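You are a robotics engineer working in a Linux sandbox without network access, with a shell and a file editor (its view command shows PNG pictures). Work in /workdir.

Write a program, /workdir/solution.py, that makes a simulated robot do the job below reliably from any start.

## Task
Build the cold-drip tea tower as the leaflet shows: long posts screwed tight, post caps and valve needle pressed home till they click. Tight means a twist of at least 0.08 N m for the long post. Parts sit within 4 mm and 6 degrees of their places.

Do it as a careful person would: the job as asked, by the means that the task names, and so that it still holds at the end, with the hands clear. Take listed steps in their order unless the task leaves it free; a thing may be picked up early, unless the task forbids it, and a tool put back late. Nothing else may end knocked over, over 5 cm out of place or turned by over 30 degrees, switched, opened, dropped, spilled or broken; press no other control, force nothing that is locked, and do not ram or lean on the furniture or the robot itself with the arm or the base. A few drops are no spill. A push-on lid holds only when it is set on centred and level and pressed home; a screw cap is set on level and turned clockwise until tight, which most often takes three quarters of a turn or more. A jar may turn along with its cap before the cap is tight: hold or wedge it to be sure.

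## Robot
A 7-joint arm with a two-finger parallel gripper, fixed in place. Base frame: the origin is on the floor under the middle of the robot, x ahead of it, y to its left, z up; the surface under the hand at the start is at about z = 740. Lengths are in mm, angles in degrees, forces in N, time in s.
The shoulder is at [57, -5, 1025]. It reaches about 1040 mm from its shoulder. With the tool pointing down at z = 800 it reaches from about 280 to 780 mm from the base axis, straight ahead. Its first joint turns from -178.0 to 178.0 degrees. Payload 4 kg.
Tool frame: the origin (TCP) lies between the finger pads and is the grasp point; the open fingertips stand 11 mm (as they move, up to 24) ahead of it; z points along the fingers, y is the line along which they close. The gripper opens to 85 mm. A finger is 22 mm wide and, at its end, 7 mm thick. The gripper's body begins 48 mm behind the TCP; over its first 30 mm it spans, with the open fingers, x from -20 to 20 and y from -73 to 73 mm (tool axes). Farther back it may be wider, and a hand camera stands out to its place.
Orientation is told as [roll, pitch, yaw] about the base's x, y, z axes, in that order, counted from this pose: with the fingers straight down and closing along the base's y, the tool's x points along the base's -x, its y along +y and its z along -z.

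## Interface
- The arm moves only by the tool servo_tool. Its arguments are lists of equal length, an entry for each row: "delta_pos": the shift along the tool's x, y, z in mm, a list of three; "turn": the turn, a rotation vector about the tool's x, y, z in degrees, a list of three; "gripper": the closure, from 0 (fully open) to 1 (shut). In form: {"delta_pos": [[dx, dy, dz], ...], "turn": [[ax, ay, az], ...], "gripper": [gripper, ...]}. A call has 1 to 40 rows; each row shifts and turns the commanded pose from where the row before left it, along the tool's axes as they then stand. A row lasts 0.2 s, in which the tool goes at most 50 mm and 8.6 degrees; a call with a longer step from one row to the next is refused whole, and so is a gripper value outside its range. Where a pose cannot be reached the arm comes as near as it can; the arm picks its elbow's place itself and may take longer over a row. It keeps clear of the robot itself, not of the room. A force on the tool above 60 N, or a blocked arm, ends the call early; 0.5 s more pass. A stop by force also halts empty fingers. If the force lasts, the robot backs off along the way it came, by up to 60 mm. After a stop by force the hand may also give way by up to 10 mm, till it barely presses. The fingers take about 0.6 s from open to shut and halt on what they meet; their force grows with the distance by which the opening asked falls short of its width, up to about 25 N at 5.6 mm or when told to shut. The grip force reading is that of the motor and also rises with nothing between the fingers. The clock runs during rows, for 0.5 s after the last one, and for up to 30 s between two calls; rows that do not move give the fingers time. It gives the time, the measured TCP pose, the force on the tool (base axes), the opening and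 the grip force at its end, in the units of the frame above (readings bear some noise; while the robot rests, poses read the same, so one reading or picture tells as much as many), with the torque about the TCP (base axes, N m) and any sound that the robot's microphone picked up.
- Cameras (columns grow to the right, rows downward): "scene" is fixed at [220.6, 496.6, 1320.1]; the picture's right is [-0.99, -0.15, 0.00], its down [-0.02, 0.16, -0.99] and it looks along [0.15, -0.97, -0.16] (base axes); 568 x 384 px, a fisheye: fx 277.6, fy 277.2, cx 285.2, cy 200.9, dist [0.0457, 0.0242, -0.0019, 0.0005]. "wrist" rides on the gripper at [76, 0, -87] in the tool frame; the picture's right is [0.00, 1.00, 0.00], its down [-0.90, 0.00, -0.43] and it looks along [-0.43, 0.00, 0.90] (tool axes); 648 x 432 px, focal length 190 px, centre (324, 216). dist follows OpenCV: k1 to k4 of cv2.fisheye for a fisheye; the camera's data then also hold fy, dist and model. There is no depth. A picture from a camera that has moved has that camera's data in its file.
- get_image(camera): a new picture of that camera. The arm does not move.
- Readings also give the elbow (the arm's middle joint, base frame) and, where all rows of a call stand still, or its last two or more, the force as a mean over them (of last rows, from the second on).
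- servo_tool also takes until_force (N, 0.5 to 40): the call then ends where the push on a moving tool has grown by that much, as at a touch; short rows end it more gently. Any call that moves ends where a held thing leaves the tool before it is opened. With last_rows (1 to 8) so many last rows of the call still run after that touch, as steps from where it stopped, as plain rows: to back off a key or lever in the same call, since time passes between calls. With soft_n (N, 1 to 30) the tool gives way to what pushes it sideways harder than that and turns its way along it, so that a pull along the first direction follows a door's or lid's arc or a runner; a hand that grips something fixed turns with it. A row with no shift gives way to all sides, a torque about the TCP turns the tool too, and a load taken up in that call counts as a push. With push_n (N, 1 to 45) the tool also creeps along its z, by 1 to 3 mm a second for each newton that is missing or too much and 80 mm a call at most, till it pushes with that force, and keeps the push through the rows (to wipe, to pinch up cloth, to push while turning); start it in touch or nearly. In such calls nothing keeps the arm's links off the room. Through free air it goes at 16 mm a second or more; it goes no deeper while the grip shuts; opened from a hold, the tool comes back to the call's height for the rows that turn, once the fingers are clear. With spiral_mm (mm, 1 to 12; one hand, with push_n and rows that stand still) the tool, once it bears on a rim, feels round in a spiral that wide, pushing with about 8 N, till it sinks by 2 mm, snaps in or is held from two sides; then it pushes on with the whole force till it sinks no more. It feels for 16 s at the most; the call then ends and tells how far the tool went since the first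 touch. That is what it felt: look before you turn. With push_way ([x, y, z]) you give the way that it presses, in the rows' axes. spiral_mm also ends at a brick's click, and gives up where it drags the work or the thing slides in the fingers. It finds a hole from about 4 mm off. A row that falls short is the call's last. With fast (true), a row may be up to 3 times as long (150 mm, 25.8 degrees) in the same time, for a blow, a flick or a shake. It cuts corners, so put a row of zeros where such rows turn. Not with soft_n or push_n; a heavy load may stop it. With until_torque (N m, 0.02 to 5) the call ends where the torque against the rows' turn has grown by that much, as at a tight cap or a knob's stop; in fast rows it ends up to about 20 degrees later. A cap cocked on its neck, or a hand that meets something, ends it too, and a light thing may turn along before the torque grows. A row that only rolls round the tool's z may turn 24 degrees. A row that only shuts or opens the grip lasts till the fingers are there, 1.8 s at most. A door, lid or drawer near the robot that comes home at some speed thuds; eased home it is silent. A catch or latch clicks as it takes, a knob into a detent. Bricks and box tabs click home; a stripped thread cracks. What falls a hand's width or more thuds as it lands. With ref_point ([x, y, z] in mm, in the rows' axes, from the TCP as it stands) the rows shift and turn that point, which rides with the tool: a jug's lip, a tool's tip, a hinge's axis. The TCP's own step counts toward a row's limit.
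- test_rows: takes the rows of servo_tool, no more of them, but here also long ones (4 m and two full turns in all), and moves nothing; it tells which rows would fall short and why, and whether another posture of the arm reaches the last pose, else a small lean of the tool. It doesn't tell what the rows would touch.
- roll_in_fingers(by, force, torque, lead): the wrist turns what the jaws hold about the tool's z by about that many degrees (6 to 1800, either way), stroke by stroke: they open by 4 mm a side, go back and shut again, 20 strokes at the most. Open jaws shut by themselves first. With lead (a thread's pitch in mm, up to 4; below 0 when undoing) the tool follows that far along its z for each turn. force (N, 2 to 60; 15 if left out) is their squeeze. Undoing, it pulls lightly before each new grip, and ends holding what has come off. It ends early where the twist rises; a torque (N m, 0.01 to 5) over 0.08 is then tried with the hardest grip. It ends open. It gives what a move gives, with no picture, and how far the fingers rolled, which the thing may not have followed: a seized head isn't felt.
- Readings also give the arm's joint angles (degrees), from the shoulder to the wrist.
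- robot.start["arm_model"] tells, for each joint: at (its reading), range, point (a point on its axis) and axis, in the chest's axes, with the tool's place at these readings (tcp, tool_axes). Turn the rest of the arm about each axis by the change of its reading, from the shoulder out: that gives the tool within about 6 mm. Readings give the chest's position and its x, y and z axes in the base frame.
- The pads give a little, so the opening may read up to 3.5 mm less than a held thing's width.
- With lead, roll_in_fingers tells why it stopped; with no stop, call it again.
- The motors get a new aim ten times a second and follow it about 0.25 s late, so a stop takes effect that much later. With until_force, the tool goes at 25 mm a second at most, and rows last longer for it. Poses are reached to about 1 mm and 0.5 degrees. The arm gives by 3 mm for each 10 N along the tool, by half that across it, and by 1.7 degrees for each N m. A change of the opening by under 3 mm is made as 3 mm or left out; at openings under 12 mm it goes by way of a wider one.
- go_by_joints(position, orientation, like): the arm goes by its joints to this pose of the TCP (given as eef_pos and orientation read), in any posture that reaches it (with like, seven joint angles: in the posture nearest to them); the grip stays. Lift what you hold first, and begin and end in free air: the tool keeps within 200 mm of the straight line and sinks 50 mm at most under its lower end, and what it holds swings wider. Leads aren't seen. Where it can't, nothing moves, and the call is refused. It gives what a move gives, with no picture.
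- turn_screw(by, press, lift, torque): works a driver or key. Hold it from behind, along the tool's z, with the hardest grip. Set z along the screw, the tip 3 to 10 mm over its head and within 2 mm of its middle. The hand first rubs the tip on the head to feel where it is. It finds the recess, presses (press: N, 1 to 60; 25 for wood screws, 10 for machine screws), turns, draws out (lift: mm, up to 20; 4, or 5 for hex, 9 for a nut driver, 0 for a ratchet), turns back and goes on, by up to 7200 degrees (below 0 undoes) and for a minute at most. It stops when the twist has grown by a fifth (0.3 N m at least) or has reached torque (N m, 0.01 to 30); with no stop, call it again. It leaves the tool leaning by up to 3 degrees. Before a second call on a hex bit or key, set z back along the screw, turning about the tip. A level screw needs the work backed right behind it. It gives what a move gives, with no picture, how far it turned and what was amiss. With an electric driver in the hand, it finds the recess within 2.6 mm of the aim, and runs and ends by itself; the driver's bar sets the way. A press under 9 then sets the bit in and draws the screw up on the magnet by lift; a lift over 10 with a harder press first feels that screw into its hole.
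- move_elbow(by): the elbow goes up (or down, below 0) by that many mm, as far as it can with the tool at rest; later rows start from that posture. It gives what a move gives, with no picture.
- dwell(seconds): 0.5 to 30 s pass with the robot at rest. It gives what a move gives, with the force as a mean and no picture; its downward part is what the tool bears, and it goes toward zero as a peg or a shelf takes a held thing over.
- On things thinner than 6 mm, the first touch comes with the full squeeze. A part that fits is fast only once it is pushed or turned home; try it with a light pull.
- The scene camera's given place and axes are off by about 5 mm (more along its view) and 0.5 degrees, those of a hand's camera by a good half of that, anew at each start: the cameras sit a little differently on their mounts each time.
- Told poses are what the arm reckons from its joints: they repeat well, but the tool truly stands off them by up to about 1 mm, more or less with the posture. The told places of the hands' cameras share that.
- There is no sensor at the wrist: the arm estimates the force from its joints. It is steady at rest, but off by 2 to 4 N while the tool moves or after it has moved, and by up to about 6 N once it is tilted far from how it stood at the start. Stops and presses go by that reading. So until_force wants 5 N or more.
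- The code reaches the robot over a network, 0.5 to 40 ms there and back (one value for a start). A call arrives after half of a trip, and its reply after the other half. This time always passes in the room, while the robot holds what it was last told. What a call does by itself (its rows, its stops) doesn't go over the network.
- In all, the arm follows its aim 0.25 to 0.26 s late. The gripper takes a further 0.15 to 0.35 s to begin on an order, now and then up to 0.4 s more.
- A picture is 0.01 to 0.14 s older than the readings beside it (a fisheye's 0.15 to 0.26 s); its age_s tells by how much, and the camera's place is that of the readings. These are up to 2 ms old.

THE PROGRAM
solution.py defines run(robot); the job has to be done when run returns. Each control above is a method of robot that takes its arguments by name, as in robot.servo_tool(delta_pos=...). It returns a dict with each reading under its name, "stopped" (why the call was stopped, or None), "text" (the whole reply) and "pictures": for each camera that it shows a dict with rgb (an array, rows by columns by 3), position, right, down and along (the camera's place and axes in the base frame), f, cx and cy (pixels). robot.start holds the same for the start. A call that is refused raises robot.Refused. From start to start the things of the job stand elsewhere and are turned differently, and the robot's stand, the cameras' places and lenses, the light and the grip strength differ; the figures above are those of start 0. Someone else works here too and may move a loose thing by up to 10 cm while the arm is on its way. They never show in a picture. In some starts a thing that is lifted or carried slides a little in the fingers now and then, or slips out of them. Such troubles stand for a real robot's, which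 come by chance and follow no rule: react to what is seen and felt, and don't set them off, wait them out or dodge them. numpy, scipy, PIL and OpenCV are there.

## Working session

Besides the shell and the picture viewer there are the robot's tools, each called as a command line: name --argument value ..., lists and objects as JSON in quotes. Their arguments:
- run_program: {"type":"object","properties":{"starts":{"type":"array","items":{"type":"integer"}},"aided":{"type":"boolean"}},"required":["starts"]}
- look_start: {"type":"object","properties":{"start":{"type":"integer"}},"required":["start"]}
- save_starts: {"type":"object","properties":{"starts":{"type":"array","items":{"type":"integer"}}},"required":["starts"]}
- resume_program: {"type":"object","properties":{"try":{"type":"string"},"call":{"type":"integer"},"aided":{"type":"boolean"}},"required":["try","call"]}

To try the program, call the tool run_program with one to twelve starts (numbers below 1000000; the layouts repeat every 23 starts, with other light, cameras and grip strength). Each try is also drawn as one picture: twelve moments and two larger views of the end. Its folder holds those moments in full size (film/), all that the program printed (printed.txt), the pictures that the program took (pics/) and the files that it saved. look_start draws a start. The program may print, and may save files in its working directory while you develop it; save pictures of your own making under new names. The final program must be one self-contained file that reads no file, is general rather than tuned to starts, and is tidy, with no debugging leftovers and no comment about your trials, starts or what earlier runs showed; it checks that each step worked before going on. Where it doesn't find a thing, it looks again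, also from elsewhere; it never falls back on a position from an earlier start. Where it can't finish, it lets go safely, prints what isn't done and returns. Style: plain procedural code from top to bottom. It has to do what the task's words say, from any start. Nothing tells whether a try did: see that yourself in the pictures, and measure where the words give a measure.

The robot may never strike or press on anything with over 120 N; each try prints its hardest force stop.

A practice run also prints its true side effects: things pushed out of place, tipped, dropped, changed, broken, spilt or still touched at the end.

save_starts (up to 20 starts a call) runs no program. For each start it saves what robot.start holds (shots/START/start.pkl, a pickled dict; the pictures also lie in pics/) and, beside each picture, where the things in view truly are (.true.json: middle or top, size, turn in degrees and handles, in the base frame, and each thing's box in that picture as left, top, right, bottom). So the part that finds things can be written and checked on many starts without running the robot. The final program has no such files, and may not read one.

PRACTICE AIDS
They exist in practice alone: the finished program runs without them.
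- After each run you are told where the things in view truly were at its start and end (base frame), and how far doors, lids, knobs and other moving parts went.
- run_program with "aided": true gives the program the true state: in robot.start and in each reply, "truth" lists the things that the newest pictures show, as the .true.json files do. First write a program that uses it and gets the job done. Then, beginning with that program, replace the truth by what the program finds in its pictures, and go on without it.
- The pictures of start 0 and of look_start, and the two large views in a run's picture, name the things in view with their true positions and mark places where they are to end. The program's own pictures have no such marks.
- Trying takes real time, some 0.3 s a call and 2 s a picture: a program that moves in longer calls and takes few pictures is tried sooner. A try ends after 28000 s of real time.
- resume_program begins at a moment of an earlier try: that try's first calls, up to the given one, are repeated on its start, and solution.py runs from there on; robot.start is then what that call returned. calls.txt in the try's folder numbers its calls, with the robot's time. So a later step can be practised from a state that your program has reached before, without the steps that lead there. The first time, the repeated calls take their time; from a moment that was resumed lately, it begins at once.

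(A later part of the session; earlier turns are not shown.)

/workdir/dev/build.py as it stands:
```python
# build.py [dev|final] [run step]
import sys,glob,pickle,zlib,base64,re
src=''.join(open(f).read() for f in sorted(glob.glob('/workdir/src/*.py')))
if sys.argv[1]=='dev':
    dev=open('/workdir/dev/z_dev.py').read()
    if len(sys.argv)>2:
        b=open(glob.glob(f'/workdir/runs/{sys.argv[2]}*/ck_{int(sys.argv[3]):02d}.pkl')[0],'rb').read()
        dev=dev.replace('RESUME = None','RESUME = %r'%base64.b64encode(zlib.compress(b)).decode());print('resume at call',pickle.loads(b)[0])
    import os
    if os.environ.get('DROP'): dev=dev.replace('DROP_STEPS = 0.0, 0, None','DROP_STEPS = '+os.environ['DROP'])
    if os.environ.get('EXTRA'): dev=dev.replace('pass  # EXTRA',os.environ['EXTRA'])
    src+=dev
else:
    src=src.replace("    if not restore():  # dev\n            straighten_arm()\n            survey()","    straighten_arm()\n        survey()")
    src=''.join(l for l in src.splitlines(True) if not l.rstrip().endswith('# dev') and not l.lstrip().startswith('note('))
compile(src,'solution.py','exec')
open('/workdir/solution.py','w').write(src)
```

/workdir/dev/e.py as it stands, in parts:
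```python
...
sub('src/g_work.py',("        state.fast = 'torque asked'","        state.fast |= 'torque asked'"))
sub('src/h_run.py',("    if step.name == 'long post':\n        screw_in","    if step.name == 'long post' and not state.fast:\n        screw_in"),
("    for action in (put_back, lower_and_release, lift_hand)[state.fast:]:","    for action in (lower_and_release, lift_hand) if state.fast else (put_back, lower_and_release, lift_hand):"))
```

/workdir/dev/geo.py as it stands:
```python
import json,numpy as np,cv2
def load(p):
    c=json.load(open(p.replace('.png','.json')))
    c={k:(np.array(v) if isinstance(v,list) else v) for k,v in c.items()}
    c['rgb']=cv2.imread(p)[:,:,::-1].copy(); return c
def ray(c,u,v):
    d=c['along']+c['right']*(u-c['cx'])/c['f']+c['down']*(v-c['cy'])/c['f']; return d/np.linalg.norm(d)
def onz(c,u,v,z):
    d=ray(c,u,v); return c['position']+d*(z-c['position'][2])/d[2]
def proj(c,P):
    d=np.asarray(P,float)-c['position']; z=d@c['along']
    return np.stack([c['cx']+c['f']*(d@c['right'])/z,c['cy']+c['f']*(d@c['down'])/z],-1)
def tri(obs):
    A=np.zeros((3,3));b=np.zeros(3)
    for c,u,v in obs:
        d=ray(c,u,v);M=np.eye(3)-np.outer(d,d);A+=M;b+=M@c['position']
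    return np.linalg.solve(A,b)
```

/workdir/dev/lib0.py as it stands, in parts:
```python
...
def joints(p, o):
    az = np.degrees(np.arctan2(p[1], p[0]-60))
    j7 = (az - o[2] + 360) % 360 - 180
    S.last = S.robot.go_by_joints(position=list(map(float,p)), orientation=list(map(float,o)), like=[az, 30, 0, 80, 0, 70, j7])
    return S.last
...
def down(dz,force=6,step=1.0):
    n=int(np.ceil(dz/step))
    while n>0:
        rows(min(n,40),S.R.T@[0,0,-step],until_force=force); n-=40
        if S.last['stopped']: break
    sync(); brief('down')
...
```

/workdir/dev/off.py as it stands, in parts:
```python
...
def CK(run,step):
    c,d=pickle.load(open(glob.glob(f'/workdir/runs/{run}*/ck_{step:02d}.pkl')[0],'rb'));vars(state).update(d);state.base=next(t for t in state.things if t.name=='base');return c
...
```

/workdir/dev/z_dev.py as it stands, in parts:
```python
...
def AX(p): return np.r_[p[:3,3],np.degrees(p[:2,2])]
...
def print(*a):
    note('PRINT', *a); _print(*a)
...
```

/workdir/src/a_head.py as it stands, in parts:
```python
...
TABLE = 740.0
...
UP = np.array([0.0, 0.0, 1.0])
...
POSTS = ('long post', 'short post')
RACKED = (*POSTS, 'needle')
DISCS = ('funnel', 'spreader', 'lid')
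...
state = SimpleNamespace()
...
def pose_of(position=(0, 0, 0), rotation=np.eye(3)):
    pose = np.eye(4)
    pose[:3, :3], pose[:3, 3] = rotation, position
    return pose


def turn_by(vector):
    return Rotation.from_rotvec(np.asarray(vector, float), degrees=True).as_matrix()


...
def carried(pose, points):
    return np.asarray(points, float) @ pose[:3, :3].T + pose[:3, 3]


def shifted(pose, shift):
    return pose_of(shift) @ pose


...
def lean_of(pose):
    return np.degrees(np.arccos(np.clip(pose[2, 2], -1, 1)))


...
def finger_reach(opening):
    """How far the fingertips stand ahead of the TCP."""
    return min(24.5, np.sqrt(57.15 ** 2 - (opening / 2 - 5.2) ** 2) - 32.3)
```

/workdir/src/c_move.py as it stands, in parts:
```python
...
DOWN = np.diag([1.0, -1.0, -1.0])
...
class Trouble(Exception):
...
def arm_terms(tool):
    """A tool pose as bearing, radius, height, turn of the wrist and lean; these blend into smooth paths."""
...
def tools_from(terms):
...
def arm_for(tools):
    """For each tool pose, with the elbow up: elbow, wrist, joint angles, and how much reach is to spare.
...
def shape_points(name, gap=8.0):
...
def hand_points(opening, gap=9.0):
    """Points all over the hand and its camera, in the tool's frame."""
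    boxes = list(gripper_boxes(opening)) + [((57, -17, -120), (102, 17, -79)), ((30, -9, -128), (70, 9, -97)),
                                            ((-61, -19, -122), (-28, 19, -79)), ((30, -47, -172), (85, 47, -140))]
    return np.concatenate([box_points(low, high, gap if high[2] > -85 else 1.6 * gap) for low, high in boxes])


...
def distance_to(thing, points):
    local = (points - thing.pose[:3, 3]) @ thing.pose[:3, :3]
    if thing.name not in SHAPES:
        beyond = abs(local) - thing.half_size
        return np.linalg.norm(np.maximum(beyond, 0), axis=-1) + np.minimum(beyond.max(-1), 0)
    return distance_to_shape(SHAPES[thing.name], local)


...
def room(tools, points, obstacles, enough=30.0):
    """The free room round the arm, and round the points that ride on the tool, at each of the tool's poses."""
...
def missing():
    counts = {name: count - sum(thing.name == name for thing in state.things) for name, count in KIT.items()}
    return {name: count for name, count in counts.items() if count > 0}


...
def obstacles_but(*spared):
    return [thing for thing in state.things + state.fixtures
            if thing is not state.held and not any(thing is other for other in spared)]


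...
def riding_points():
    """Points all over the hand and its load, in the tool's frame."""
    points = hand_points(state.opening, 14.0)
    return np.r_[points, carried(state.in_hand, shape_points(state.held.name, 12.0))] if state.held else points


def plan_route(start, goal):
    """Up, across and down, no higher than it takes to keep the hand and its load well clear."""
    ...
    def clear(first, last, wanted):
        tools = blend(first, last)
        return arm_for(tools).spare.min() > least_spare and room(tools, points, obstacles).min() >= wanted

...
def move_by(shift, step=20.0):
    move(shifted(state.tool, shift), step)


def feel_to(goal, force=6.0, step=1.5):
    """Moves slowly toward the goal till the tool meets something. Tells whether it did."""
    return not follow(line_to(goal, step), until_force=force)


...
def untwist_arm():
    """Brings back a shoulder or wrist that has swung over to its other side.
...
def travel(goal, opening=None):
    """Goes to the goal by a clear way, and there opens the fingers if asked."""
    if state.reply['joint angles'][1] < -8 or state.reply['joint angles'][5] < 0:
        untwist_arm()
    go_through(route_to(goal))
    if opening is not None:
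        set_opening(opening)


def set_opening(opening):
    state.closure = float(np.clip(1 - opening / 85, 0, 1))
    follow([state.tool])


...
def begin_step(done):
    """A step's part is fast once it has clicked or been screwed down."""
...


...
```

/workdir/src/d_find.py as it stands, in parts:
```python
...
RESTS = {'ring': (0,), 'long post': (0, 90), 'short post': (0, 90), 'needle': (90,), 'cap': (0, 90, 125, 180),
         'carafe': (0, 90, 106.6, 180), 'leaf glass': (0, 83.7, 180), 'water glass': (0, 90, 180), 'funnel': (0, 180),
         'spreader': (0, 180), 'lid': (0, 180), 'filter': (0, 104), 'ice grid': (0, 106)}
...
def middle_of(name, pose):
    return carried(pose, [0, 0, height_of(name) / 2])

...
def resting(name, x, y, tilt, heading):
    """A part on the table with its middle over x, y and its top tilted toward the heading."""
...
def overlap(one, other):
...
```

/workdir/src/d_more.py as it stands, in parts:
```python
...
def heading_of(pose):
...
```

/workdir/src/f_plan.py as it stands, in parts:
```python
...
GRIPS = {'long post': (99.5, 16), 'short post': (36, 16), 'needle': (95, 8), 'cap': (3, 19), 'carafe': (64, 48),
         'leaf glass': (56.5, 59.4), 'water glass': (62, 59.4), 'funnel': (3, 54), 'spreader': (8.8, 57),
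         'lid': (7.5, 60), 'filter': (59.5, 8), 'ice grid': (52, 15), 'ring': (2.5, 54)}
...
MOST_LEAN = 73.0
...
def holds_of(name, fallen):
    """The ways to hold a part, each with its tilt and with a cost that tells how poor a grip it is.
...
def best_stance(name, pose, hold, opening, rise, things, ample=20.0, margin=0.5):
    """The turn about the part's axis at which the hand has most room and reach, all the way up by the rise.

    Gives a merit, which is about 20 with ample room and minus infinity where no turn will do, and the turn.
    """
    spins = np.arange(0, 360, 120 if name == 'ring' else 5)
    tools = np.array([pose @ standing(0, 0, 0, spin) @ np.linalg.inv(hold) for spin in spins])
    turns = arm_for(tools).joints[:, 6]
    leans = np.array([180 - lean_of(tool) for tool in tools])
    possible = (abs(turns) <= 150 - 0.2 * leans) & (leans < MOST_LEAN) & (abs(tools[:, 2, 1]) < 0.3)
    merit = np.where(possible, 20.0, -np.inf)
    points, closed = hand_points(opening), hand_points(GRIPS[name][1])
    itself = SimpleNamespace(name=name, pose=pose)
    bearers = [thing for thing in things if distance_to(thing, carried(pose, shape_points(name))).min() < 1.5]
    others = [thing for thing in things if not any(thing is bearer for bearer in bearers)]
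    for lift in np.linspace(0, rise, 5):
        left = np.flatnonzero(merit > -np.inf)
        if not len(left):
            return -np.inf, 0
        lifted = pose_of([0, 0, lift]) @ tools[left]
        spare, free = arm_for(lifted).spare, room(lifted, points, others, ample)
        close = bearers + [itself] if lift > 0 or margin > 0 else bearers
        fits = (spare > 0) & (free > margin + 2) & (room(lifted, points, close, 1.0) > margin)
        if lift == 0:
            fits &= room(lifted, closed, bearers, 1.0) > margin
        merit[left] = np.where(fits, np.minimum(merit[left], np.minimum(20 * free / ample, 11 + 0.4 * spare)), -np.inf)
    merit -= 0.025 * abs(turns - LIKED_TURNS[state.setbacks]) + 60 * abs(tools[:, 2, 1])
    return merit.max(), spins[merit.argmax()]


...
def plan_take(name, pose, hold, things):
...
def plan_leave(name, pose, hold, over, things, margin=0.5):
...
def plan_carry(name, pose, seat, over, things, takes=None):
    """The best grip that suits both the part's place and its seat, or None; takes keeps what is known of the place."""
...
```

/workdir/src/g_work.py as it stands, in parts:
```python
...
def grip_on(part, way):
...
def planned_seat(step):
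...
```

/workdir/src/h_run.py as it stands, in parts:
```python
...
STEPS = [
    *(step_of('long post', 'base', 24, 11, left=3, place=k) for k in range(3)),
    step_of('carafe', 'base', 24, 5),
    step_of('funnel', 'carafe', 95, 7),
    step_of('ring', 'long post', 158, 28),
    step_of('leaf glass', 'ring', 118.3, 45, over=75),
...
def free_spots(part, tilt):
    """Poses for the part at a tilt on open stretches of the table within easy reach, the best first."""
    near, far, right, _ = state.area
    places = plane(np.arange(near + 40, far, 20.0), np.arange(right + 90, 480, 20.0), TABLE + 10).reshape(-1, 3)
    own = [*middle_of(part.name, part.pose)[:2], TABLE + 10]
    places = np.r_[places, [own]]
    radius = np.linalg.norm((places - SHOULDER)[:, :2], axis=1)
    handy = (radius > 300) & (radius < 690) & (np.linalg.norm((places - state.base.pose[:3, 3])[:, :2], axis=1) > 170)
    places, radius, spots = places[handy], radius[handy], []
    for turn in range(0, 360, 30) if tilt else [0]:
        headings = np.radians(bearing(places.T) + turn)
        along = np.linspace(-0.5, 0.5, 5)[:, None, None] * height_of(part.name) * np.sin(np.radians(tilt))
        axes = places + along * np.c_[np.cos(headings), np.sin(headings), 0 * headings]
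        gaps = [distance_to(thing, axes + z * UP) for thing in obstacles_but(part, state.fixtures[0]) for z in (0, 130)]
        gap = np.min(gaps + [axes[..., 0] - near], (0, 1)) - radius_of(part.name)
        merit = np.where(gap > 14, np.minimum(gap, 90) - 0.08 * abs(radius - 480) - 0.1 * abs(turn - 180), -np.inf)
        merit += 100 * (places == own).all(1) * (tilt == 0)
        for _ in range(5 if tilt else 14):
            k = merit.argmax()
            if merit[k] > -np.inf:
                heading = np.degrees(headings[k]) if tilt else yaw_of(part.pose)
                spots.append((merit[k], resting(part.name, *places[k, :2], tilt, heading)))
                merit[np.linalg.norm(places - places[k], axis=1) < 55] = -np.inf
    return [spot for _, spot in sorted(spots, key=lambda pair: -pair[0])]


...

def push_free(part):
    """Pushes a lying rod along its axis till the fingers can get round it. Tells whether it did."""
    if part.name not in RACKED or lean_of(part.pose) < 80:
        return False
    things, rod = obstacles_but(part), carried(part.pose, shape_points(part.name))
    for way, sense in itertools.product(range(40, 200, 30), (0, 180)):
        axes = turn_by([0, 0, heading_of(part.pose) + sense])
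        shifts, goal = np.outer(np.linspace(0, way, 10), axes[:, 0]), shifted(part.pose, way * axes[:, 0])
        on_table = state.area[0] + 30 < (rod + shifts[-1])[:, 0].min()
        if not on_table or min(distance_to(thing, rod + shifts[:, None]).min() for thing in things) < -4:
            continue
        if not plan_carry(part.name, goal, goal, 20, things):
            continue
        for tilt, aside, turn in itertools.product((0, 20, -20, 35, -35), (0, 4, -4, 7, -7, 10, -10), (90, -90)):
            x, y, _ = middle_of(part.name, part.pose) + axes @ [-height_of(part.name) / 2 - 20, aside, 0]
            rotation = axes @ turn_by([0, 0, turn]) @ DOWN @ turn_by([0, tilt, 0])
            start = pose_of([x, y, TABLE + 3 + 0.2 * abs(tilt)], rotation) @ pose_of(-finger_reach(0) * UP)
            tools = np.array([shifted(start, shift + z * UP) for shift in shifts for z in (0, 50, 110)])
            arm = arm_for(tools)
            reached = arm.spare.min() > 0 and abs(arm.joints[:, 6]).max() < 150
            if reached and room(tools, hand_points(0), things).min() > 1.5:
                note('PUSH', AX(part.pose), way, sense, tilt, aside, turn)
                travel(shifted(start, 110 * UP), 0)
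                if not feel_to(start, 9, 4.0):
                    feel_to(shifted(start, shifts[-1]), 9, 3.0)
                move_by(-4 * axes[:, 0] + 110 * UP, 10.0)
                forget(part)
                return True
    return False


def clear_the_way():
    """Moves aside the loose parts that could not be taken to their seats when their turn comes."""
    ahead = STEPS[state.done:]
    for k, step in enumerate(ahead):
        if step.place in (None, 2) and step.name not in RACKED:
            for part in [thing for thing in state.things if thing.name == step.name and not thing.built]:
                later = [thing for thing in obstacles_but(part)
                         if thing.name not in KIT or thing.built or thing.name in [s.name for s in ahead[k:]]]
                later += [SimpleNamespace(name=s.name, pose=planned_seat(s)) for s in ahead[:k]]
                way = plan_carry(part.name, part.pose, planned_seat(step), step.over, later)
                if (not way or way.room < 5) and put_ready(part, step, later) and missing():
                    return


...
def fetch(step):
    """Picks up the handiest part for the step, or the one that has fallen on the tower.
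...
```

```bash
cd /workdir && ls runs | grep -E "^0(66|71|74)" | tr '\n' ' '; cat > dev/z4.py <<'E'
# Monte Carlo of the recovery planner: z4.py out.pkl seed_from seed_to [only_failed.pkl]
exec(open('/workdir/dev/off.py').read())
import time
note=lambda *a:0
RUNS=[r for r in sorted(os.listdir('/workdir/runs')) if r[:3] in('066','071','074')]
DOWN4=pose_of(rotation=DOWN)
def case(seed):
    rng=np.random.default_rng(seed)
    while True:
        run=RUNS[rng.integers(len(RUNS))];k=int(rng.integers(20));CK(run,k);step=STEPS[k]
        parts=[t for t in state.things if t.name==step.name and not t.built]
        if not parts or missing(): continue
        part=parts[0];a=arm_terms(pose_of(part.pose[:3,3],DOWN));b=arm_terms(pose_of(state.base.pose[:3,3],DOWN))
        for _ in range(30):
            p=tools_from(a+(b-a)*rng.random())[0][:2,3]+rng.normal(size=2)*rng.choice([40,90])
            tilts=[t for t in RESTS[part.name] if not(part.name in POSTS and t==0)]
            pose=resting(part.name,*p,tilts[rng.integers(len(tilts))],rng.uniform(0,360))
            pts=carried(pose,shape_points(part.name))
            if p[0]>state.area[0]+10 and min(distance_to(t,pts).min() for t in obstacles_but(part,state.fixtures[0]))>1 and not any(overlap(SimpleNamespace(name=part.name,pose=pose),t) for t in state.things if t is not part):
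                part.pose=pose;return run,k,step,part
ACT=[]
def lift_off(part,way):
    state.opening=85;state.held=None
    plan_route(arm_terms(state.tool),arm_terms(shifted(grip_on(part,way),[0,0,way.rise])))
    state.held=part;state.in_hand=way.hold;state.opening=GRIPS[part.name][1]
    state.tool=shifted(grip_on(part,way),[0,0,way.rise])
    plan_route(arm_terms(state.tool),arm_terms(HOME));state.tool=HOME
    ACT.append('take %s %.2f'%(part.name,abs(grip_on(part,way)[2,1])))
def set_down(spot):
    part=state.held;state.held=None;part.pose=spot
    if part.name in DISCS and 20<lean_of(spot)<100: part.pose=resting(part.name,*middle_of(part.name,spot)[:2],0,0)
    ACT.append('down')
def sight_seat(*a): pass
class Pushed(Exception): pass
def travel(goal,opening=None):
    state.opening=85;plan_route(arm_terms(state.tool),arm_terms(goal));raise Pushed()
_forget=forget
def forget(t): pass
HOME=tools_from([0,400,1200,0,0,0])[0]
def trial(seed):
    run,k,step,part=case(seed);ACT.clear();t=time.time();begin_step(k);state.setbacks=1
    at=middle_of(part.name,part.pose);info=(seed,run[-3:],k,part.name,at.round(),(at-state.base.pose[:3,3])[:2].round(),round(lean_of(part.pose)),round(heading_of(part.pose)))
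    if len(sys.argv)>5: print(info)
    others=[t for t in state.things if t.name==step.name and not t.built and t is not part]
    for o in others: o.built=None
    keep=state.things;res='loop'
    for _ in range(6):
        state.tool=HOME;state.held=None
        for o in others: o.built=True
        try: FETCH(step,part,others)
        except Trouble as e:
            res=str(e)
            if state.setbacks<3: state.setbacks+=1;continue
            break
        except Pushed: res='pushed';break
        if state.held: res='ok';break
    return dict(info=info,res=res,act=list(ACT),t=round(time.time()-t))
def FETCH(step,part,others):
    global tower
    tower=lambda:[t for t in state.things if t.built and not any(t is o for o in others)]
    fetch(step)
if __name__=='__main__':
    seeds=range(int(sys.argv[2]),int(sys.argv[3]))
    if len(sys.argv)>4: seeds=[r['info'][0] for f in sys.argv[4].split(',') for r in pickle.load(open(f,'rb')) if r['res']!='ok' and r['info'][0] in seeds]
    out=[]
    for s in seeds:
        r=trial(s);out.append(r)
        if r['res']!='ok' or len(sys.argv)>4: print(*r['info'],'|',r['res'],r['act'],r['t'],flush=True)
        pickle.dump(out,open(sys.argv[1],'wb'))
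    print(len(out),'cases',sum(r['res']=='ok' for r in out),'ok',sum(r['res']=='pushed' for r in out),'pushed')
E
export OMP_NUM_THREADS=1 OPENBLAS_NUM_THREADS=1; (timeout 560 python dev/z4.py dev/mc_a.pkl 0 200 > /tmp/a.txt 2>&1 &) ; timeout 560 python dev/z4.py dev/mc_b.pkl 200 400 > /tmp/b.txt 2>&1; sleep 5; cat /tmp/a.txt /tmp/b.txt
```

```text
066_start177 066_start178 066_start179 066_start180 066_start181 066_start182 066_start183 066_start184 066_start185 066_start186 071_start187 071_start188 071_start189 071_start190 071_start191 071_start192 071_start193 071_start194 071_start195 071_start217 074_start233 1 186 10 short post [501. -61. 748.] [100.  32.] 90 109 | pushed [] 23
8 192 6 leaf glass [342.  44. 776.] [-121.  -35.] 180 141 | the leaf glass is out of reach ['take cap 0.00', 'down'] 9
10 193 19 lid [ 436. -311.  748.] [ -27. -392.] 180 49 | loop ['take lid 0.00', 'down', 'take lid 0.00', 'down', 'take lid 0.00', 'down', 'take lid 0.00', 'down', 'take lid 0.00', 'down', 'take lid 0.00', 'down'] 6
214 177 1 long post [756. 338. 748.] [216. 361.] 90 90 | loop ['take ring 0.00', 'down', 'take short post 0.00', 'down', 'take ring 0.00', 'down', 'take ring 0.00', 'down', 'take ring 0.00', 'down', 'take ring 0.00', 'down'] 477
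221 184 9 short post [612.  31. 748.] [89. 76.] 90 -30 | pushed [] 14
```

```bash
cd /workdir && python - <<'E'
import pickle
for f in 'ab':
    o=pickle.load(open(f'dev/mc_{f}.pkl','rb'));print(len(o))
    for r in o: print(r['info'][0],r['info'][3],r['info'][6],r['res'],len(r['act']),r['t'],end=' | ')
E
cat > dev/z5.py <<'E'
import sys;a=sys.argv[1:];sys.argv=['x']
__name__='m'
exec(open('/workdir/dev/z4.py').read())
note=print
import cProfile,pstats
for s in a:
    run,k,step,part=case(int(s));print(run,k,part.name,middle_of(part.name,part.pose),lean_of(part.pose),heading_of(part.pose),'base',state.base.pose[:2,3])
    print([(t.name,middle_of(t.name,t.pose)[:2].round()) for t in state.things if not t.built])
E
python dev/z5.py 10 214 8
```

```text
85
0 ring 0 ok 1 0 | 1 short post 90 pushed 0 23 | 2 ring 0 ok 1 0 | 3 long post 90 ok 1 0 | 4 ice grid 106 ok 5 29 | 5 water glass 180 ok 3 6 | 6 short post 90 ok 3 16 | 7 ring 0 ok 1 0 | 8 leaf glass 180 the leaf glass is out of reach 2 9 | 9 needle 90 ok 1 2 | 10 lid 180 loop 12 6 | 11 long post 90 ok 1 2 | 12 ring 0 ok 1 0 | 13 needle 90 ok 1 2 | 14 water glass 90 ok 1 0 | 15 cap 125 ok 3 10 | 16 short post 90 ok 3 5 | 17 water glass 0 ok 1 0 | 18 filter 104 ok 3 4 | 19 spreader 180 ok 3 1 | 20 ring 0 ok 1 0 | 21 cap 125 ok 3 11 | 22 filter 0 ok 1 0 | 23 cap 90 ok 3 6 | 24 leaf glass 84 ok 1 1 | 25 carafe 0 ok 1 0 | 26 short post 90 ok 3 8 | 27 cap 180 ok 3 8 | 28 needle 90 ok 1 2 | 29 long post 90 ok 1 2 | 30 funnel 180 ok 3 1 | 31 ice grid 106 ok 3 4 | 32 carafe 90 ok 3 2 | 33 spreader 180 ok 3 1 | 34 long post 90 ok 1 2 | 35 leaf glass 0 ok 1 0 | 36 carafe 90 ok 3 3 | 37 cap 90 ok 3 16 | 38 short post 90 ok 3 6 | 39 short post 90 ok 1 2 | 40 cap 0 ok 1 0 | 41 lid 180 ok 3 1 | 42 cap 0 ok 1 0 | 43 cap 125 ok 3 6 | 44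 long post 90 ok 3 16 | 45 short post 90 ok 1 1 | 46 ice grid 106 ok 5 56 | 47 cap 0 ok 1 0 | 48 filter 0 ok 1 0 | 49 filter 104 ok 3 3 | 50 cap 0 ok 1 0 | 51 ice grid 106 ok 5 58 | 52 ring 0 ok 1 0 | 53 long post 90 ok 1 2 | 54 funnel 180 ok 3 1 | 55 water glass 0 ok 1 0 | 56 cap 125 ok 3 5 | 57 cap 90 ok 3 20 | 58 leaf glass 180 ok 3 4 | 59 short post 90 ok 1 0 | 60 leaf glass 180 ok 3 4 | 61 filter 0 ok 1 0 | 62 ring 0 ok 1 0 | 63 short post 90 ok 1 0 | 64 ice grid 106 ok 3 5 | 65 long post 90 ok 3 4 | 66 ice grid 106 ok 3 5 | 67 spreader 180 ok 3 1 | 68 short post 90 ok 1 1 | 69 short post 90 ok 3 4 | 70 filter 0 ok 1 0 | 71 ring 0 ok 1 0 | 72 water glass 180 ok 3 8 | 73 short post 90 ok 1 1 | 74 needle 90 ok 1 2 | 75 funnel 0 ok 1 0 | 76 water glass 90 ok 1 1 | 77 cap 90 ok 3 18 | 78 spreader 180 ok 3 1 | 79 ice grid 0 ok 1 0 | 80 cap 125 ok 3 8 | 81 spreader 0 ok 1 0 | 82 lid 0 ok 1 0 | 83 leaf glass 84 ok 1 1 | 84 cap 0 ok 1 0 | 22
200 ring 0 ok 1 0 | 201 lid 180 ok 3 1 | 202 leaf glass 0 ok 1 0 | 203 cap 0 ok 1 0 | 204 short post 90 ok 1 1 | 205 ice grid 0 ok 1 0 | 206 needle 90 ok 3 9 | 207 ring 0 ok 1 0 | 208 lid 180 ok 3 1 | 209 ring 0 ok 1 0 | 210 cap 125 ok 3 23 | 211 spreader 0 ok 1 0 | 212 short post 90 ok 1 2 | 213 cap 180 ok 3 7 | 214 long post 90 loop 12 477 | 215 ice grid 0 ok 1 0 | 216 ice grid 0 ok 1 0 | 217 needle 90 ok 1 1 | 218 lid 0 ok 1 0 | 219 cap 90 ok 3 8 | 220 needle 90 ok 3 8 | 221 short post 90 pushed 0 14 | 071_start193 19 lid [ 436.09 -310.84  748.5 ] 180.0 48.931057447382386 base [463.42  80.75]
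[('lid', array([ 436., -311.]))]
066_start177 1 long post [755.73 338.39 747.94] 89.99999999999999 89.76657230140557 base [539.34 -22.33]
[('ring', array([442., 196.])), ('ring', array([644., 200.])), ('cap', array([ 359., -458.])), ('spreader', array([375.,  27.])), ('cap', array([ 519., -412.])), ('lid', array([ 526., -297.])), ('cap', array([ 562., -382.])), ('funnel', array([ 634., -220.])), ('carafe', array([ 749., -150.])), ('needle', array([548., 390.])), ('filter', array([ 432., -207.])), ('long post', array([756., 338.])), ('ice grid', array([ 436., -406.])), ('long post', array([657., 410.])), ('short post', array([596., 377.])), ('water glass', array([ 536., -539.])), ('short post', array([692., 350.])), ('short post', array([644., 364.])), ('leaf glass', array([ 723., -229.]))]
071_start192 6 leaf glass [342.16  44.31 776.  ] 180.0 140.79053035410985 base [463.29  79.41]
[('ring', array([347., 292.])), ('cap', array([429., -53.])), ('cap', array([304., 135.])), ('cap', array([ 404., -328.])), ('lid', array([643., -64.])), ('spreader', array([ 285., -145.])), ('water glass', array([ 705., -165.])), ('filter', array([ 340., -232.])), ('needle', array([401., 432.])), ('ice grid', array([ 455., -396.])), ('short post', array([499., 448.])), ('short post', array([450., 440.])), ('leaf glass', array([342.,  44.])), ('short post', array([549., 455.]))]
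```

```bash
cd /workdir && cat > dev/z5.py <<'E'
import sys;a=sys.argv[1:];sys.argv=['x']
__name__='m'
exec(open('/workdir/dev/z4.py').read())
note=print
run,k,step,part=case(10);begin_step(k);state.setbacks=1
things=obstacles_but(part)
for tilt in (0,72):
  for spot in free_spots(part,tilt)[:6]:
    w=plan_carry(part.name,part.pose,spot,20,things)
    up=resting('lid',*middle_of('lid',spot)[:2],0,0);o=plan_carry('lid',up,planned_seat(step),step.over,things)
    print(tilt,spot[:3,3].round(),w and (w.merit,w.room),o and (o.merit,o.room))
print(sum(plan_take('lid',part.pose,h,things).merit>-99 for h,t,c in holds_of('lid',True) if t>107))
E
python dev/z5.py
```

```text
0 [ 436. -311.  740.] None (np.float64(14.542775517419834), np.float64(19.042775517419834))
0 [ 386. -356.  740.] None (np.float64(14.429771087389412), np.float64(18.929771087389412))
0 [ 346. -396.  740.] None (np.float64(14.55853801516755), np.float64(19.05853801516755))
0 [486. 304. 740.] None (np.float64(15.449022374365178), np.float64(19.949022374365178))
0 [386. 284. 740.] None (np.float64(13.482412680103085), np.float64(17.982412680103085))
0 [ 386. -276.  740.] None (np.float64(13.443719159234366), np.float64(17.943719159234366))
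72 [ 391. -362.  766.] None (np.float64(14.429771087389412), np.float64(18.929771087389412))
72 [ 388. -364.  766.] None (np.float64(14.429771087389412), np.float64(18.929771087389412))
72 [ 394. -358.  766.] None (np.float64(14.429771087389412), np.float64(18.929771087389412))
72 [392. 289. 766.] None (np.float64(13.482412680103085), np.float64(17.982412680103085))
72 [ 372. -302.  766.] None (np.float64(13.43410811273949), np.float64(17.93410811273949))
72 [ 347. -404.  766.] None (np.float64(14.55853801516755), np.float64(19.05853801516755))
7
```

```bash
cd /workdir && cat > dev/z5.py <<'E'
import sys;a=sys.argv[1:];sys.argv=['x']
__name__='m'
exec(open('/workdir/dev/z4.py').read())
note=print
run,k,step,part=case(10);begin_step(k);state.setbacks=1
things=[state.fixtures[0]]
for name in ('lid','funnel','spreader','leaf glass','water glass','carafe','cap'):
  print(name)
  for r in (300,350,400,450,500,550,600,650,700,750):
    pose=resting(name,60+r,0,180,0)
    W=[(t,plan_take(name,pose,h,things).merit-c) for h,t,c in holds_of(name,True) if t>107]
    print('  ',r,{t:round(max(m for u,m in W if u==t)) for t in sorted({t for t,m in W if m>-99})})
part=[t for t in state.things if t.name=='lid'][0]
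print([(f.name,f.pose[:3,3].round(),f.half_size) for f in state.fixtures if f.name=='other'],state.area)
print([ (t,round(w.merit)) for h,t,c in holds_of('lid',True) if t>107 for w in [plan_take('lid',part.pose,h,obstacles_but(part))] if w.merit>-99])
E
python dev/z5.py
```

```text
lid
   300 {135: 15, 150: 16, 165: 16}
   350 {135: 15, 150: 16, 165: 16, 180: 14}
   400 {135: 15, 150: 16, 165: 16, 180: 18}
   450 {135: 15, 150: 16, 165: 16, 180: 18}
   500 {135: 14, 150: 16, 165: 16, 180: 18}
   550 {135: 14, 150: 15, 165: 16, 180: 18}
   600 {135: 14, 150: 15, 165: 16, 180: 18}
   650 {135: 14, 150: 14, 165: 16, 180: 18}
   700 {135: 14, 150: 14, 165: 16, 180: 11}
   750 {135: 13, 150: 15, 165: 16}
funnel
   300 {135: 15, 150: 15, 165: 16}
   350 {135: 15, 150: 15, 165: 16, 180: 14}
   400 {135: 15, 150: 15, 165: 16, 180: 17}
   450 {135: 15, 150: 15, 165: 16, 180: 17}
   500 {135: 15, 150: 15, 165: 16, 180: 17}
   550 {135: 14, 150: 15, 165: 16, 180: 17}
   600 {135: 14, 150: 14, 165: 16, 180: 17}
   650 {135: 14, 150: 14, 165: 16, 180: 17}
   700 {135: 14, 150: 14, 165: 16, 180: 11}
   750 {135: 14, 150: 14, 165: 16}
spreader
   300 {135: 15, 150: 16, 165: 16}
   350 {135: 15, 150: 16, 165: 16, 180: 15}
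   400 {135: 15, 150: 16, 165: 16, 180: 18}
   450 {135: 15, 150: 16, 165: 16, 180: 18}
   500 {135: 14, 150: 16, 165: 16, 180: 18}
   550 {135: 14, 150: 15, 165: 16, 180: 18}
   600 {135: 14, 150: 15, 165: 16, 180: 18}
   650 {135: 14, 150: 14, 165: 16, 180: 18}
   700 {135: 14, 150: 14, 165: 16, 180: 11}
   750 {135: 13, 150: 15, 165: 16}
leaf glass
   300 {135: 18, 150: 18, 165: 17}
   350 {135: 18, 150: 18, 165: 17, 180: 16}
   400 {135: 18, 150: 18, 165: 17, 180: 19}
   450 {135: 18, 150: 18, 165: 17, 180: 19}
   500 {135: 18, 150: 18, 165: 17, 180: 19}
   550 {124: 12, 135: 18, 150: 18, 165: 17, 180: 19}
   600 {124: 15, 135: 18, 150: 17, 165: 17, 180: 19}
   650 {124: 15, 135: 17, 150: 17, 165: 17, 180: 19}
   700 {124: 15, 135: 17, 150: 17, 165: 17, 180: 12}
   750 {124: 16, 135: 17, 150: 17, 165: 17}
water glass
   300 {124: 20, 135: 20, 150: 20, 165: 20, 180: 15}
   350 {124: 20, 135: 20, 150: 20, 165: 20, 180: 20}
   400 {124: 20, 135: 20, 150: 20, 165: 20, 180: 20}
   450 {124: 20, 135: 20, 150: 20, 165: 20, 180: 20}
   500 {124: 20, 135: 20, 150: 20, 165: 20, 180: 20}
   550 {114: 9, 124: 19, 135: 19, 150: 19, 165: 20, 180: 20}
   600 {114: 17, 124: 19, 135: 19, 150: 19, 165: 20, 180: 20}
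   650 {114: 17, 124: 19, 135: 19, 150: 18, 165: 20, 180: 20}
   700 {114: 17, 124: 19, 135: 19, 150: 18, 165: 20, 180: 13}
   750 {114: 17, 124: 19, 135: 18, 150: 19, 165: 20}
carafe
   300 {}
   350 {}
   400 {}
   450 {}
   500 {}
   550 {}
   600 {}
   650 {}
   700 {}
   750 {}
cap
   300 {135: 19, 150: 19, 165: 19, 180: 11}
   350 {135: 19, 150: 19, 165: 19, 180: 19}
   400 {135: 19, 150: 19, 165: 19, 180: 19}
   450 {135: 19, 150: 19, 165: 19, 180: 19}
   500 {135: 19, 150: 19, 165: 19, 180: 19}
   550 {114: 7, 124: 16, 135: 19, 150: 19, 165: 19, 180: 19}
   600 {114: 15, 124: 16, 135: 19, 150: 18, 165: 19, 180: 19}
   650 {114: 15, 124: 16, 135: 18, 150: 18, 165: 19, 180: 19}
   700 {114: 15, 124: 16, 135: 18, 150: 18, 165: 19, 180: 14}
   750 {114: 15, 124: 17, 135: 18, 150: 18, 165: 19}
[('other', array([430., 672., 780.]), array([ 25.5, 160.5,  40. ])), ('other', array([506., 495., 755.]), array([106.24,  54.16,  15.  ])), ('other', array([ 548., -210.,  755.]), array([87.39, 38.79, 15.  ]))] (np.float64(226.0), np.float64(928.0), np.float64(-526.0), 700)
[(135, 20), (150, 20), (150, 17), (165, 20), (165, 18), (180, 20), (180, 20)]
```

```bash
cd /workdir && cat > dev/z5.py <<'E'
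import sys;a=sys.argv[1:];sys.argv=['x']
__name__='m'
exec(open('/workdir/dev/z4.py').read())
note=print
run,k,step,part=case(10);begin_step(k);state.setbacks=1
things=obstacles_but(part)
S=free_spots(part,72);print(len(S),sorted({tuple(middle_of('lid',s)[:2].round().astype(int).tolist()) for s in S}))
H=[h for h,t,c in holds_of('lid',True) if t==135]
for r in range(400,760,40):
    row=''
    for b in range(-50,51,5):
        x,y=60+r*np.cos(np.radians(b)),r*np.sin(np.radians(b));n=0
        for turn in range(0,360,30):
            s=resting('lid',x,y,72,b+turn)
            if min(distance_to(t,carried(s,shape_points('lid'))).min() for t in things if t.name!='table')>14: n+=any(plan_leave('lid',s,h,20,things)[0]>-99 for h in H)
        row+='%2d'%n
    print(r,row)
print([(f.pose@[-60,0,-155,1])[:2].round() for f in state.fixtures if f.name=='leaflet'][:3])
E
python dev/z5.py
```

```text
60 [(346, -396), (366, -296), (366, 284), (386, -356), (386, -296), (386, 284), (426, -396), (486, 304), (506, 304)]
400  0 0 0 0 0 0 0 0 0 0 0 0 0 0 0 0 0 0 0 0 0
440  0 0 0 0 0 0 0 0 0 0 0 0 0 0 0 0 0 0 0 0 0
480  0 0 0 0 0 0 0 0 0 0 0 0 0 0 0 0 1 1 0 0 1
520  1 0 0 0 0 0 0 0 0 0 0 0 0 0 0 1 1 0 0 0 0
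560  2 0 0 0 0 0 0 0 0 1 2 3 2 2 3 3 2 0 0 0 0
600  2 1 0 0 0 0 0 0 1 1 2 3 3 3 4 4 2 0 0 0 0
640  1 2 1 0 0 0 0 1 2 2 2 0 0 0 2 3 1 0 0 0 0
680  0 2 2 2 1 0 1 2 2 2 2 0 0 0 0 1 1 0 0 0 0
720  0 0 2 2 3 2 2 2 2 2 2 0 0 0 0 0 0 0 0 0 0
[array([706.,  80.]), array([706., 125.]), array([706., 170.])]
```

```bash
cd /workdir && cp -r src src_v2 && python - <<'E'
import re
p='src/f_plan.py';s=open(p).read()
old="""    leans = np.array([180 - lean_of(tool) for tool in tools])
    possible = (abs(turns) <= 150 - 0.2 * leans) & (leans < MOST_LEAN) & (abs(tools[:, 2, 1]) < 0.3)
    merit = np.where(possible, 20.0, -np.inf)
    points, closed = hand_points(opening), hand_points(GRIPS[name][1])
    itself = SimpleNamespace(name=name, pose=pose)
"""
new="""    leans, rolls = np.array([180 - lean_of(tool) for tool in tools]), abs(tools[:, 2, 1])
    possible = (abs(turns) <= 150 - 0.2 * leans) & (leans < MOST_LEAN)
    merit = np.where(possible & (rolls < np.interp(state.setbacks, [1, 3], [0.3, 0.65])), 20.0, -np.inf)
    points, closed = hand_points(opening), hand_points(GRIPS[name][1])
    itself = SimpleNamespace(name=name, pose=pose)
    for lift in (5, 10, 15):
        rolled = np.flatnonzero((merit > 0) & (rolls > 0.3))
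        if len(rolled):
            merit[rolled[room(pose_of(lift * UP) @ tools[rolled], points, [itself], 1.0) <= margin]] = -np.inf
"""
assert old in s;s=s.replace(old,new)
s=s.replace("LIKED_TURNS[state.setbacks]) + 60 * abs(tools[:, 2, 1])","LIKED_TURNS[state.setbacks]) + 60 * rolls")
old="""    Gives a merit, which is about 20 with ample room and minus infinity where no turn will do, and the turn.
"""
new="""    Gives a merit, which is about 20 with ample room and minus infinity where no turn will do, and the turn.
    The fingers close about level; after setbacks the hand may roll further round a lying part, as long as
    the lower finger gets past it on the way down.
"""
assert old in s;s=s.replace(old,new)
open(p,'w').write(s)
p='src/h_run.py';s=open(p).read()
old="""        for _ in range(5 if tilt else 14):
            k = merit.argmax()
            if merit[k] > -np.inf:
"""
new="""        for least in [300] * (5 if tilt else 14) + [570] * 4:  # a hand that leans steeply needs a spot far out
            k = np.where(radius > least, merit, -np.inf).argmax()
            if radius[k] > least and merit[k] > -np.inf:
"""
assert old in s;s=s.replace(old,new)
open(p,'w').write(s)
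p='dev/z4.py';s=open(p).read()
s=s.replace("        try: FETCH(step,part,others)\n","        try: FETCH(step,part,others)\n        except TimeoutError: res='slow';break\n")
s=s.replace("        r=trial(s);out.append(r)\n","        signal.alarm(400);r=trial(s);signal.alarm(0);out.append(r)\n")
s=s.replace("import time\n","import time,signal\ndef _t(*a): raise TimeoutError\nsignal.signal(signal.SIGALRM,_t)\n")
s=s.replace("for _ in range(6):\n        state.tool=HOME","for it in range(10):\n        if it in(4,8): state.setbacks+=1\n        state.tool=HOME")
open(p,'w').write(s)
E
export OMP_NUM_THREADS=1 OPENBLAS_NUM_THREADS=1; (timeout 2400 python dev/z4.py dev/mc_a.pkl 0 1000 > /tmp/a.txt 2>&1 &) ; timeout 2400 python dev/z4.py dev/mc_b.pkl 1000 2000 > /tmp/b.txt 2>&1; sleep 5; cat /tmp/a.txt /tmp/b.txt
```

```text
Still running in the background as job /tmp/bash_jobs.1000/a6ec3d3e3359 (pid 18001).
```

```bash
cd /workdir && sleep 45; cat /tmp/a.txt /tmp/b.txt | cut -c1-260; python - <<'E'
import pickle
o=[r for f in 'ab' for r in pickle.load(open(f'dev/mc_{f}.pkl','rb'))];print(len(o))
for r in o:
    if r['res']=='ok' and (len(r['act'])>5 or any(a.startswith('take') and float(a.split()[-1])>.3 for a in r['act'])): print(*r['info'],r['act'],r['t'])
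E
```

```text
1 186 10 short post [501. -61. 748.] [100.  32.] 90 109 | pushed [] 24
8 192 6 leaf glass [342.  44. 776.] [-121.  -35.] 180 141 | the leaf glass is out of reach ['take cap 0.00', 'down'] 9
111 186 3 carafe [ 558. -139.  779.] [158. -48.] 180 39 | the carafe is out of reach ['take funnel 0.00', 'down'] 14
128 191 13 cap [ 399. -174.  750.] [-53. -95.] 0 0 | the cap is out of reach [] 7
165 189 9 short post [486. 119. 748.] [-115.  141.] 90 -15 | pushed [] 13
166 217 14 cap [503.  39. 750.] [-110.    9.] 180 -118 | the cap is out of reach [] 32
182 193 3 carafe [542. -11. 779.] [ 78. -91.] 180 29 | the carafe is out of reach [] 11
214 177 1 long post [756. 338. 748.] [216. 361.] 90 90 | slow ['take ring 0.00', 'down', 'take short post 0.00', 'down', 'take ring 0.00', 'down', 'take ring 0.00', 'down'] 400
221 184 9 short post [612.  31. 748.] [89. 76.] 90 -30 | pushed [] 15
235 191 9 short post [595.  58. 748.] [143. 136.] 90 31 | something stands where the hand should go [] 56
291 178 3 carafe [717. -45. 774.] [ 204. -175.] 107 26 | the carafe is out of reach ['take filter 0.00', 'down', 'take spreader 0.00', 'down', 'take cap 0.00', 'down'] 40
1003 183 3 carafe [ 513. -237.  779.] [ -67. -157.] 180 -100 | the carafe is out of reach ['take ice grid 0.00', 'down', 'take water glass 0.00', 'down'] 19
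1008 184 3 carafe [712. -91. 779.] [189. -46.] 180 -100 | the carafe is out of reach ['take cap 0.00', 'down'] 19
1026 190 3 carafe [ 605. -102.  774.] [142. -31.] 107 177 | the carafe is out of reach [] 15
1044 182 0 long post [582. 534. 748.] [ 87. 504.] 90 -15 | the long post is out of reach [] 196
1046 177 1 long post [646. 302. 748.] [106. 324.] 90 -27 | pushed [] 31
1092 233 0 long post [509. 257. 748.] [-72. 342.] 90 18 | pushed [] 19
1099 181 1 long post [601. 597. 748.] [137. 468.] 90 -26 | the long post is out of reach [] 137
1102 184 10 short post [525.  69. 748.] [  1. 114.] 90 178 | pushed [] 21
1114 180 3 carafe [535. -47. 779.] [  -1. -165.] 180 -6 | the carafe is out of reach ['take lid 0.00', 'down'] 12
1121 181 2 long post [846. 359. 748.] [382. 230.] 90 -85 | the long post is out of reach [] 205
1123 182 7 filter [386. -24. 752.] [-110.  -54.] 104 -57 | something stands where the hand should go ['take cap 0.00', 'down'] 25
1124 195 3 carafe [493. -52. 779.] [  59. -122.] 180 -52 | the carafe is out of reach [] 10
1134 191 10 short post [636. 149. 748.] [184. 228.] 90 84 | pushed [] 17
1137 194 3 carafe [786. -97. 779.] [ 172. -128.] 180 117 | the carafe is out of reach ['take cap 0.00', 'down'] 13
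1140 194 2 long post [567. 550. 748.] [-47. 519.] 90 177 | the long post is out of reach [] 163
1153 177 3 carafe [ 714. -144.  779.] [ 174. -122.] 180 -146 | the carafe is out of reach ['take leaf glass 0.09', 'down', 'take funnel 0.00', 'down'] 21
1170 189 3 carafe [ 689. -116.  779.] [ 88. -93.] 180 23 | the carafe is out of reach [] 12
1193 233 3 carafe [ 509. -247.  779.] [ -72. -162.] 180 -79 | the carafe is out of reach [] 9
1207 189 3 carafe [ 732. -153.  779.] [ 131. -131.] 180 -118 | the carafe is out of reach [] 11
1208 191 9 short post [574. -54. 748.] [123.  25.] 90 -67 | something stands where the hand should go [] 7
1266 192 14 cap [355.  40. 750.] [-108.  -39.] 90 29 | the cap is out of reach [] 47
1286 177 14 cap [638. -67. 750.] [ 98. -45.] 180 151 | the cap is out of reach [] 46
1310 187 3 carafe [ 473. -274.  779.] [-109. -188.] 180 -74 | the carafe is out of reach ['take spreader 0.00', 'down', 'take spreader 0.00', 'down'] 18
1312 177 3 carafe [737.  19. 779.] [197.  41.] 180 -86 | the carafe is out of reach [] 15
644
85 191 0 long post [590. 254. 748.] [139. 332.] 90 -2 ['take short post 0.00', 'down', 'take ring 0.00', 'down', 'take short post 0.00', 'down', 'take short post 0.00', 'down', 'take long post 0.00', 'down', 'take long post 0.00'] 134
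```

```bash
cd /workdir && python - <<'E'
p='src/c_move.py';s=open(p).read()
old='''    """Goes to the goal by a clear way, and there opens the fingers if asked."""
    if state.reply['joint angles'][1] < -8 or state.reply['joint angles'][5] < 0:
        untwist_arm()
'''
new='''    """Goes to the goal by a clear way, and there sets the fingers' opening if asked; for a tight place, beforehand."""
    if state.reply['joint angles'][1] < -8 or state.reply['joint angles'][5] < 0:
        untwist_arm()
    if opening is not None and opening < state.opening and room(goal[None], riding_points(), obstacles_but())[0] < 3:
        set_opening(opening)
'''
assert old in s;s=s.replace(old,new);open(p,'w').write(s)
p='src/h_run.py';s=open(p).read()
a=s.index('def push_free');b=s.index('def clear_the_way')
new='''def push_free(part):
    """Pushes a part over the table till the fingers can get round it, a rod along its axis. Tells whether it did."""
    things, body = obstacles_but(part), carried(part.pose, shape_points(part.name))
    middle, rod = middle_of(part.name, part.pose), part.name in RACKED
    if lean_of(part.pose) < 80 if rod else body[:, 2].min() > TABLE + 3:
        return False
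    for way, sense in itertools.product(range(40, 200, 30), range(0, 360, 180 if rod else 15)):
        axes = turn_by([0, 0, heading_of(part.pose) + sense])
        shifts, goal = np.outer(np.linspace(0, way, 10), axes[:, 0]), shifted(part.pose, way * axes[:, 0])
        on_table = state.area[0] + 30 < (body + shifts[-1])[:, 0].min()
        if not on_table or min(distance_to(thing, body + shifts[:, None]).min() for thing in things) < -4:
            continue
        behind, pushes = ((body - middle) @ axes[:, 0]).min() - 20, []
        for tilt, aside, turn in itertools.product((0, 20, -20, 35, -35), (0, 4, -4, 7, -7, 10, -10), (90, -90)):
            x, y, _ = middle + axes @ [behind, aside, 0]
            rotation = axes @ turn_by([0, 0, turn]) @ DOWN @ turn_by([0, tilt, 0])
            start = pose_of([x, y, TABLE + 3 + 0.2 * abs(tilt)], rotation) @ pose_of(-finger_reach(0) * UP)
            tools = np.array([shifted(start, shift + z * UP) for shift in shifts for z in (0, 50, 110)])
            arm = arm_for(tools)
            if arm.spare.min() > 0 and abs(arm.joints[:, 6]).max() < 150:
                pushes.append(tools)
        start = next((tools[0] for tools in pushes if room(tools, hand_points(0), things).min() > 1.5), None)
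        if start is not None and plan_carry(part.name, goal, goal, 20, things):
            note('PUSH', AX(part.pose), way, sense, arm_terms(start))
            travel(shifted(start, 110 * UP), 0)
            if not feel_to(start, 9, 4.0):
                feel_to(shifted(start, shifts[-1]), 9, 3.0)
            move_by(-4 * axes[:, 0] + 110 * UP, 10.0)
            forget(part)
            return True
    return False


'''
s=s[:a]+new+s[b:];open(p,'w').write(s)
p='dev/z4.py';s=open(p).read()
s=s.replace("""    state.opening=85;state.held=None
    plan_route(""","""    state.opening=85;state.held=None
    if room(shifted(grip_on(part,way),[0,0,way.rise])[None],riding_points(),obstacles_but())[0]<3: state.opening=way.opening
    plan_route(""").replace("    state.opening=85;plan_route(arm_terms(state.tool),arm_terms(goal));raise","    state.opening=85\n    if room(goal[None],riding_points(),obstacles_but())[0]<3: state.opening=opening\n    plan_route(arm_terms(state.tool),arm_terms(goal));raise")
s=s.replace("r['res']!='ok' and r['info'][0] in seeds","r['res']!='ok' and r['info'][0] in seeds and (r['info'][3],r['info'][6])!=('carafe',180) and r['t']<100")
open(p,'w').write(s)
E
export OMP_NUM_THREADS=1 OPENBLAS_NUM_THREADS=1; (timeout 570 python dev/z4.py dev/mc_c.pkl 0 1000 dev/mc_a.pkl > /tmp/a.txt 2>&1 &) ; timeout 570 python dev/z4.py dev/mc_d.pkl 1000 2000 dev/mc_b.pkl > /tmp/b.txt 2>&1; sleep 5; cat /tmp/a.txt /tmp/b.txt
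```

```text
1 186 10 short post [501. -61. 748.] [100.  32.] 90 109 | pushed [] 27
8 192 6 leaf glass [342.  44. 776.] [-121.  -35.] 180 141 | the leaf glass is out of reach ['take cap 0.00', 'down'] 36
128 191 13 cap [ 399. -174.  750.] [-53. -95.] 0 0 | pushed [] 6
165 189 9 short post [486. 119. 748.] [-115.  141.] 90 -15 | pushed [] 14
166 217 14 cap [503.  39. 750.] [-110.    9.] 180 -118 | the cap is out of reach [] 104
221 184 9 short post [612.  31. 748.] [89. 76.] 90 -30 | pushed [] 17
235 191 9 short post [595.  58. 748.] [143. 136.] 90 31 | pushed [] 17
291 178 3 carafe [717. -45. 774.] [ 204. -175.] 107 26 | pushed [] 22
8 cases 0 ok 6 pushed
1026 190 3 carafe [ 605. -102.  774.] [142. -31.] 107 177 | pushed [] 16
1046 177 1 long post [646. 302. 748.] [106. 324.] 90 -27 | pushed [] 36
1092 233 0 long post [509. 257. 748.] [-72. 342.] 90 18 | pushed [] 22
1102 184 10 short post [525.  69. 748.] [  1. 114.] 90 178 | pushed [] 22
1123 182 7 filter [386. -24. 752.] [-110.  -54.] 104 -57 | pushed [] 15
1134 191 10 short post [636. 149. 748.] [184. 228.] 90 84 | pushed [] 20
1208 191 9 short post [574. -54. 748.] [123.  25.] 90 -67 | ok ['take short post 0.00'] 2
1266 192 14 cap [355.  40. 750.] [-108.  -39.] 90 29 | the cap is out of reach [] 96
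1286 177 14 cap [638. -67. 750.] [ 98. -45.] 180 151 | pushed [] 41
9 cases 1 ok 7 pushed
```

```bash
cd /workdir && sed -n 566,582p runs/073_start233/calls.txt | tr '\n' ';'; EXTRA="state.things = [t for t in state.things if t.name != 'ice grid']; state.last_seen = standing(780, -100, 800, 0); state.setbacks = 1" python dev/build.py dev 074 18
```

```text
566 1178.5 s servo_tool;567 1178.5 s get_image;568 1182.2 s servo_tool;569 1183.3 s servo_tool;570 1183.3 s get_image;571 1184.4 s servo_tool;572 1187.3 s servo_tool;573 1187.3 s get_image;574 1189.1 s servo_tool;575 1190.5 s servo_tool;576 1191.9 s servo_tool;577 1193.0 s servo_tool;578 1197.6 s servo_tool;579 1199.3 s servo_tool;580 1199.4 s get_image;581 1202.6 s servo_tool;582 1202.6 s get_image;resume at call 525
```

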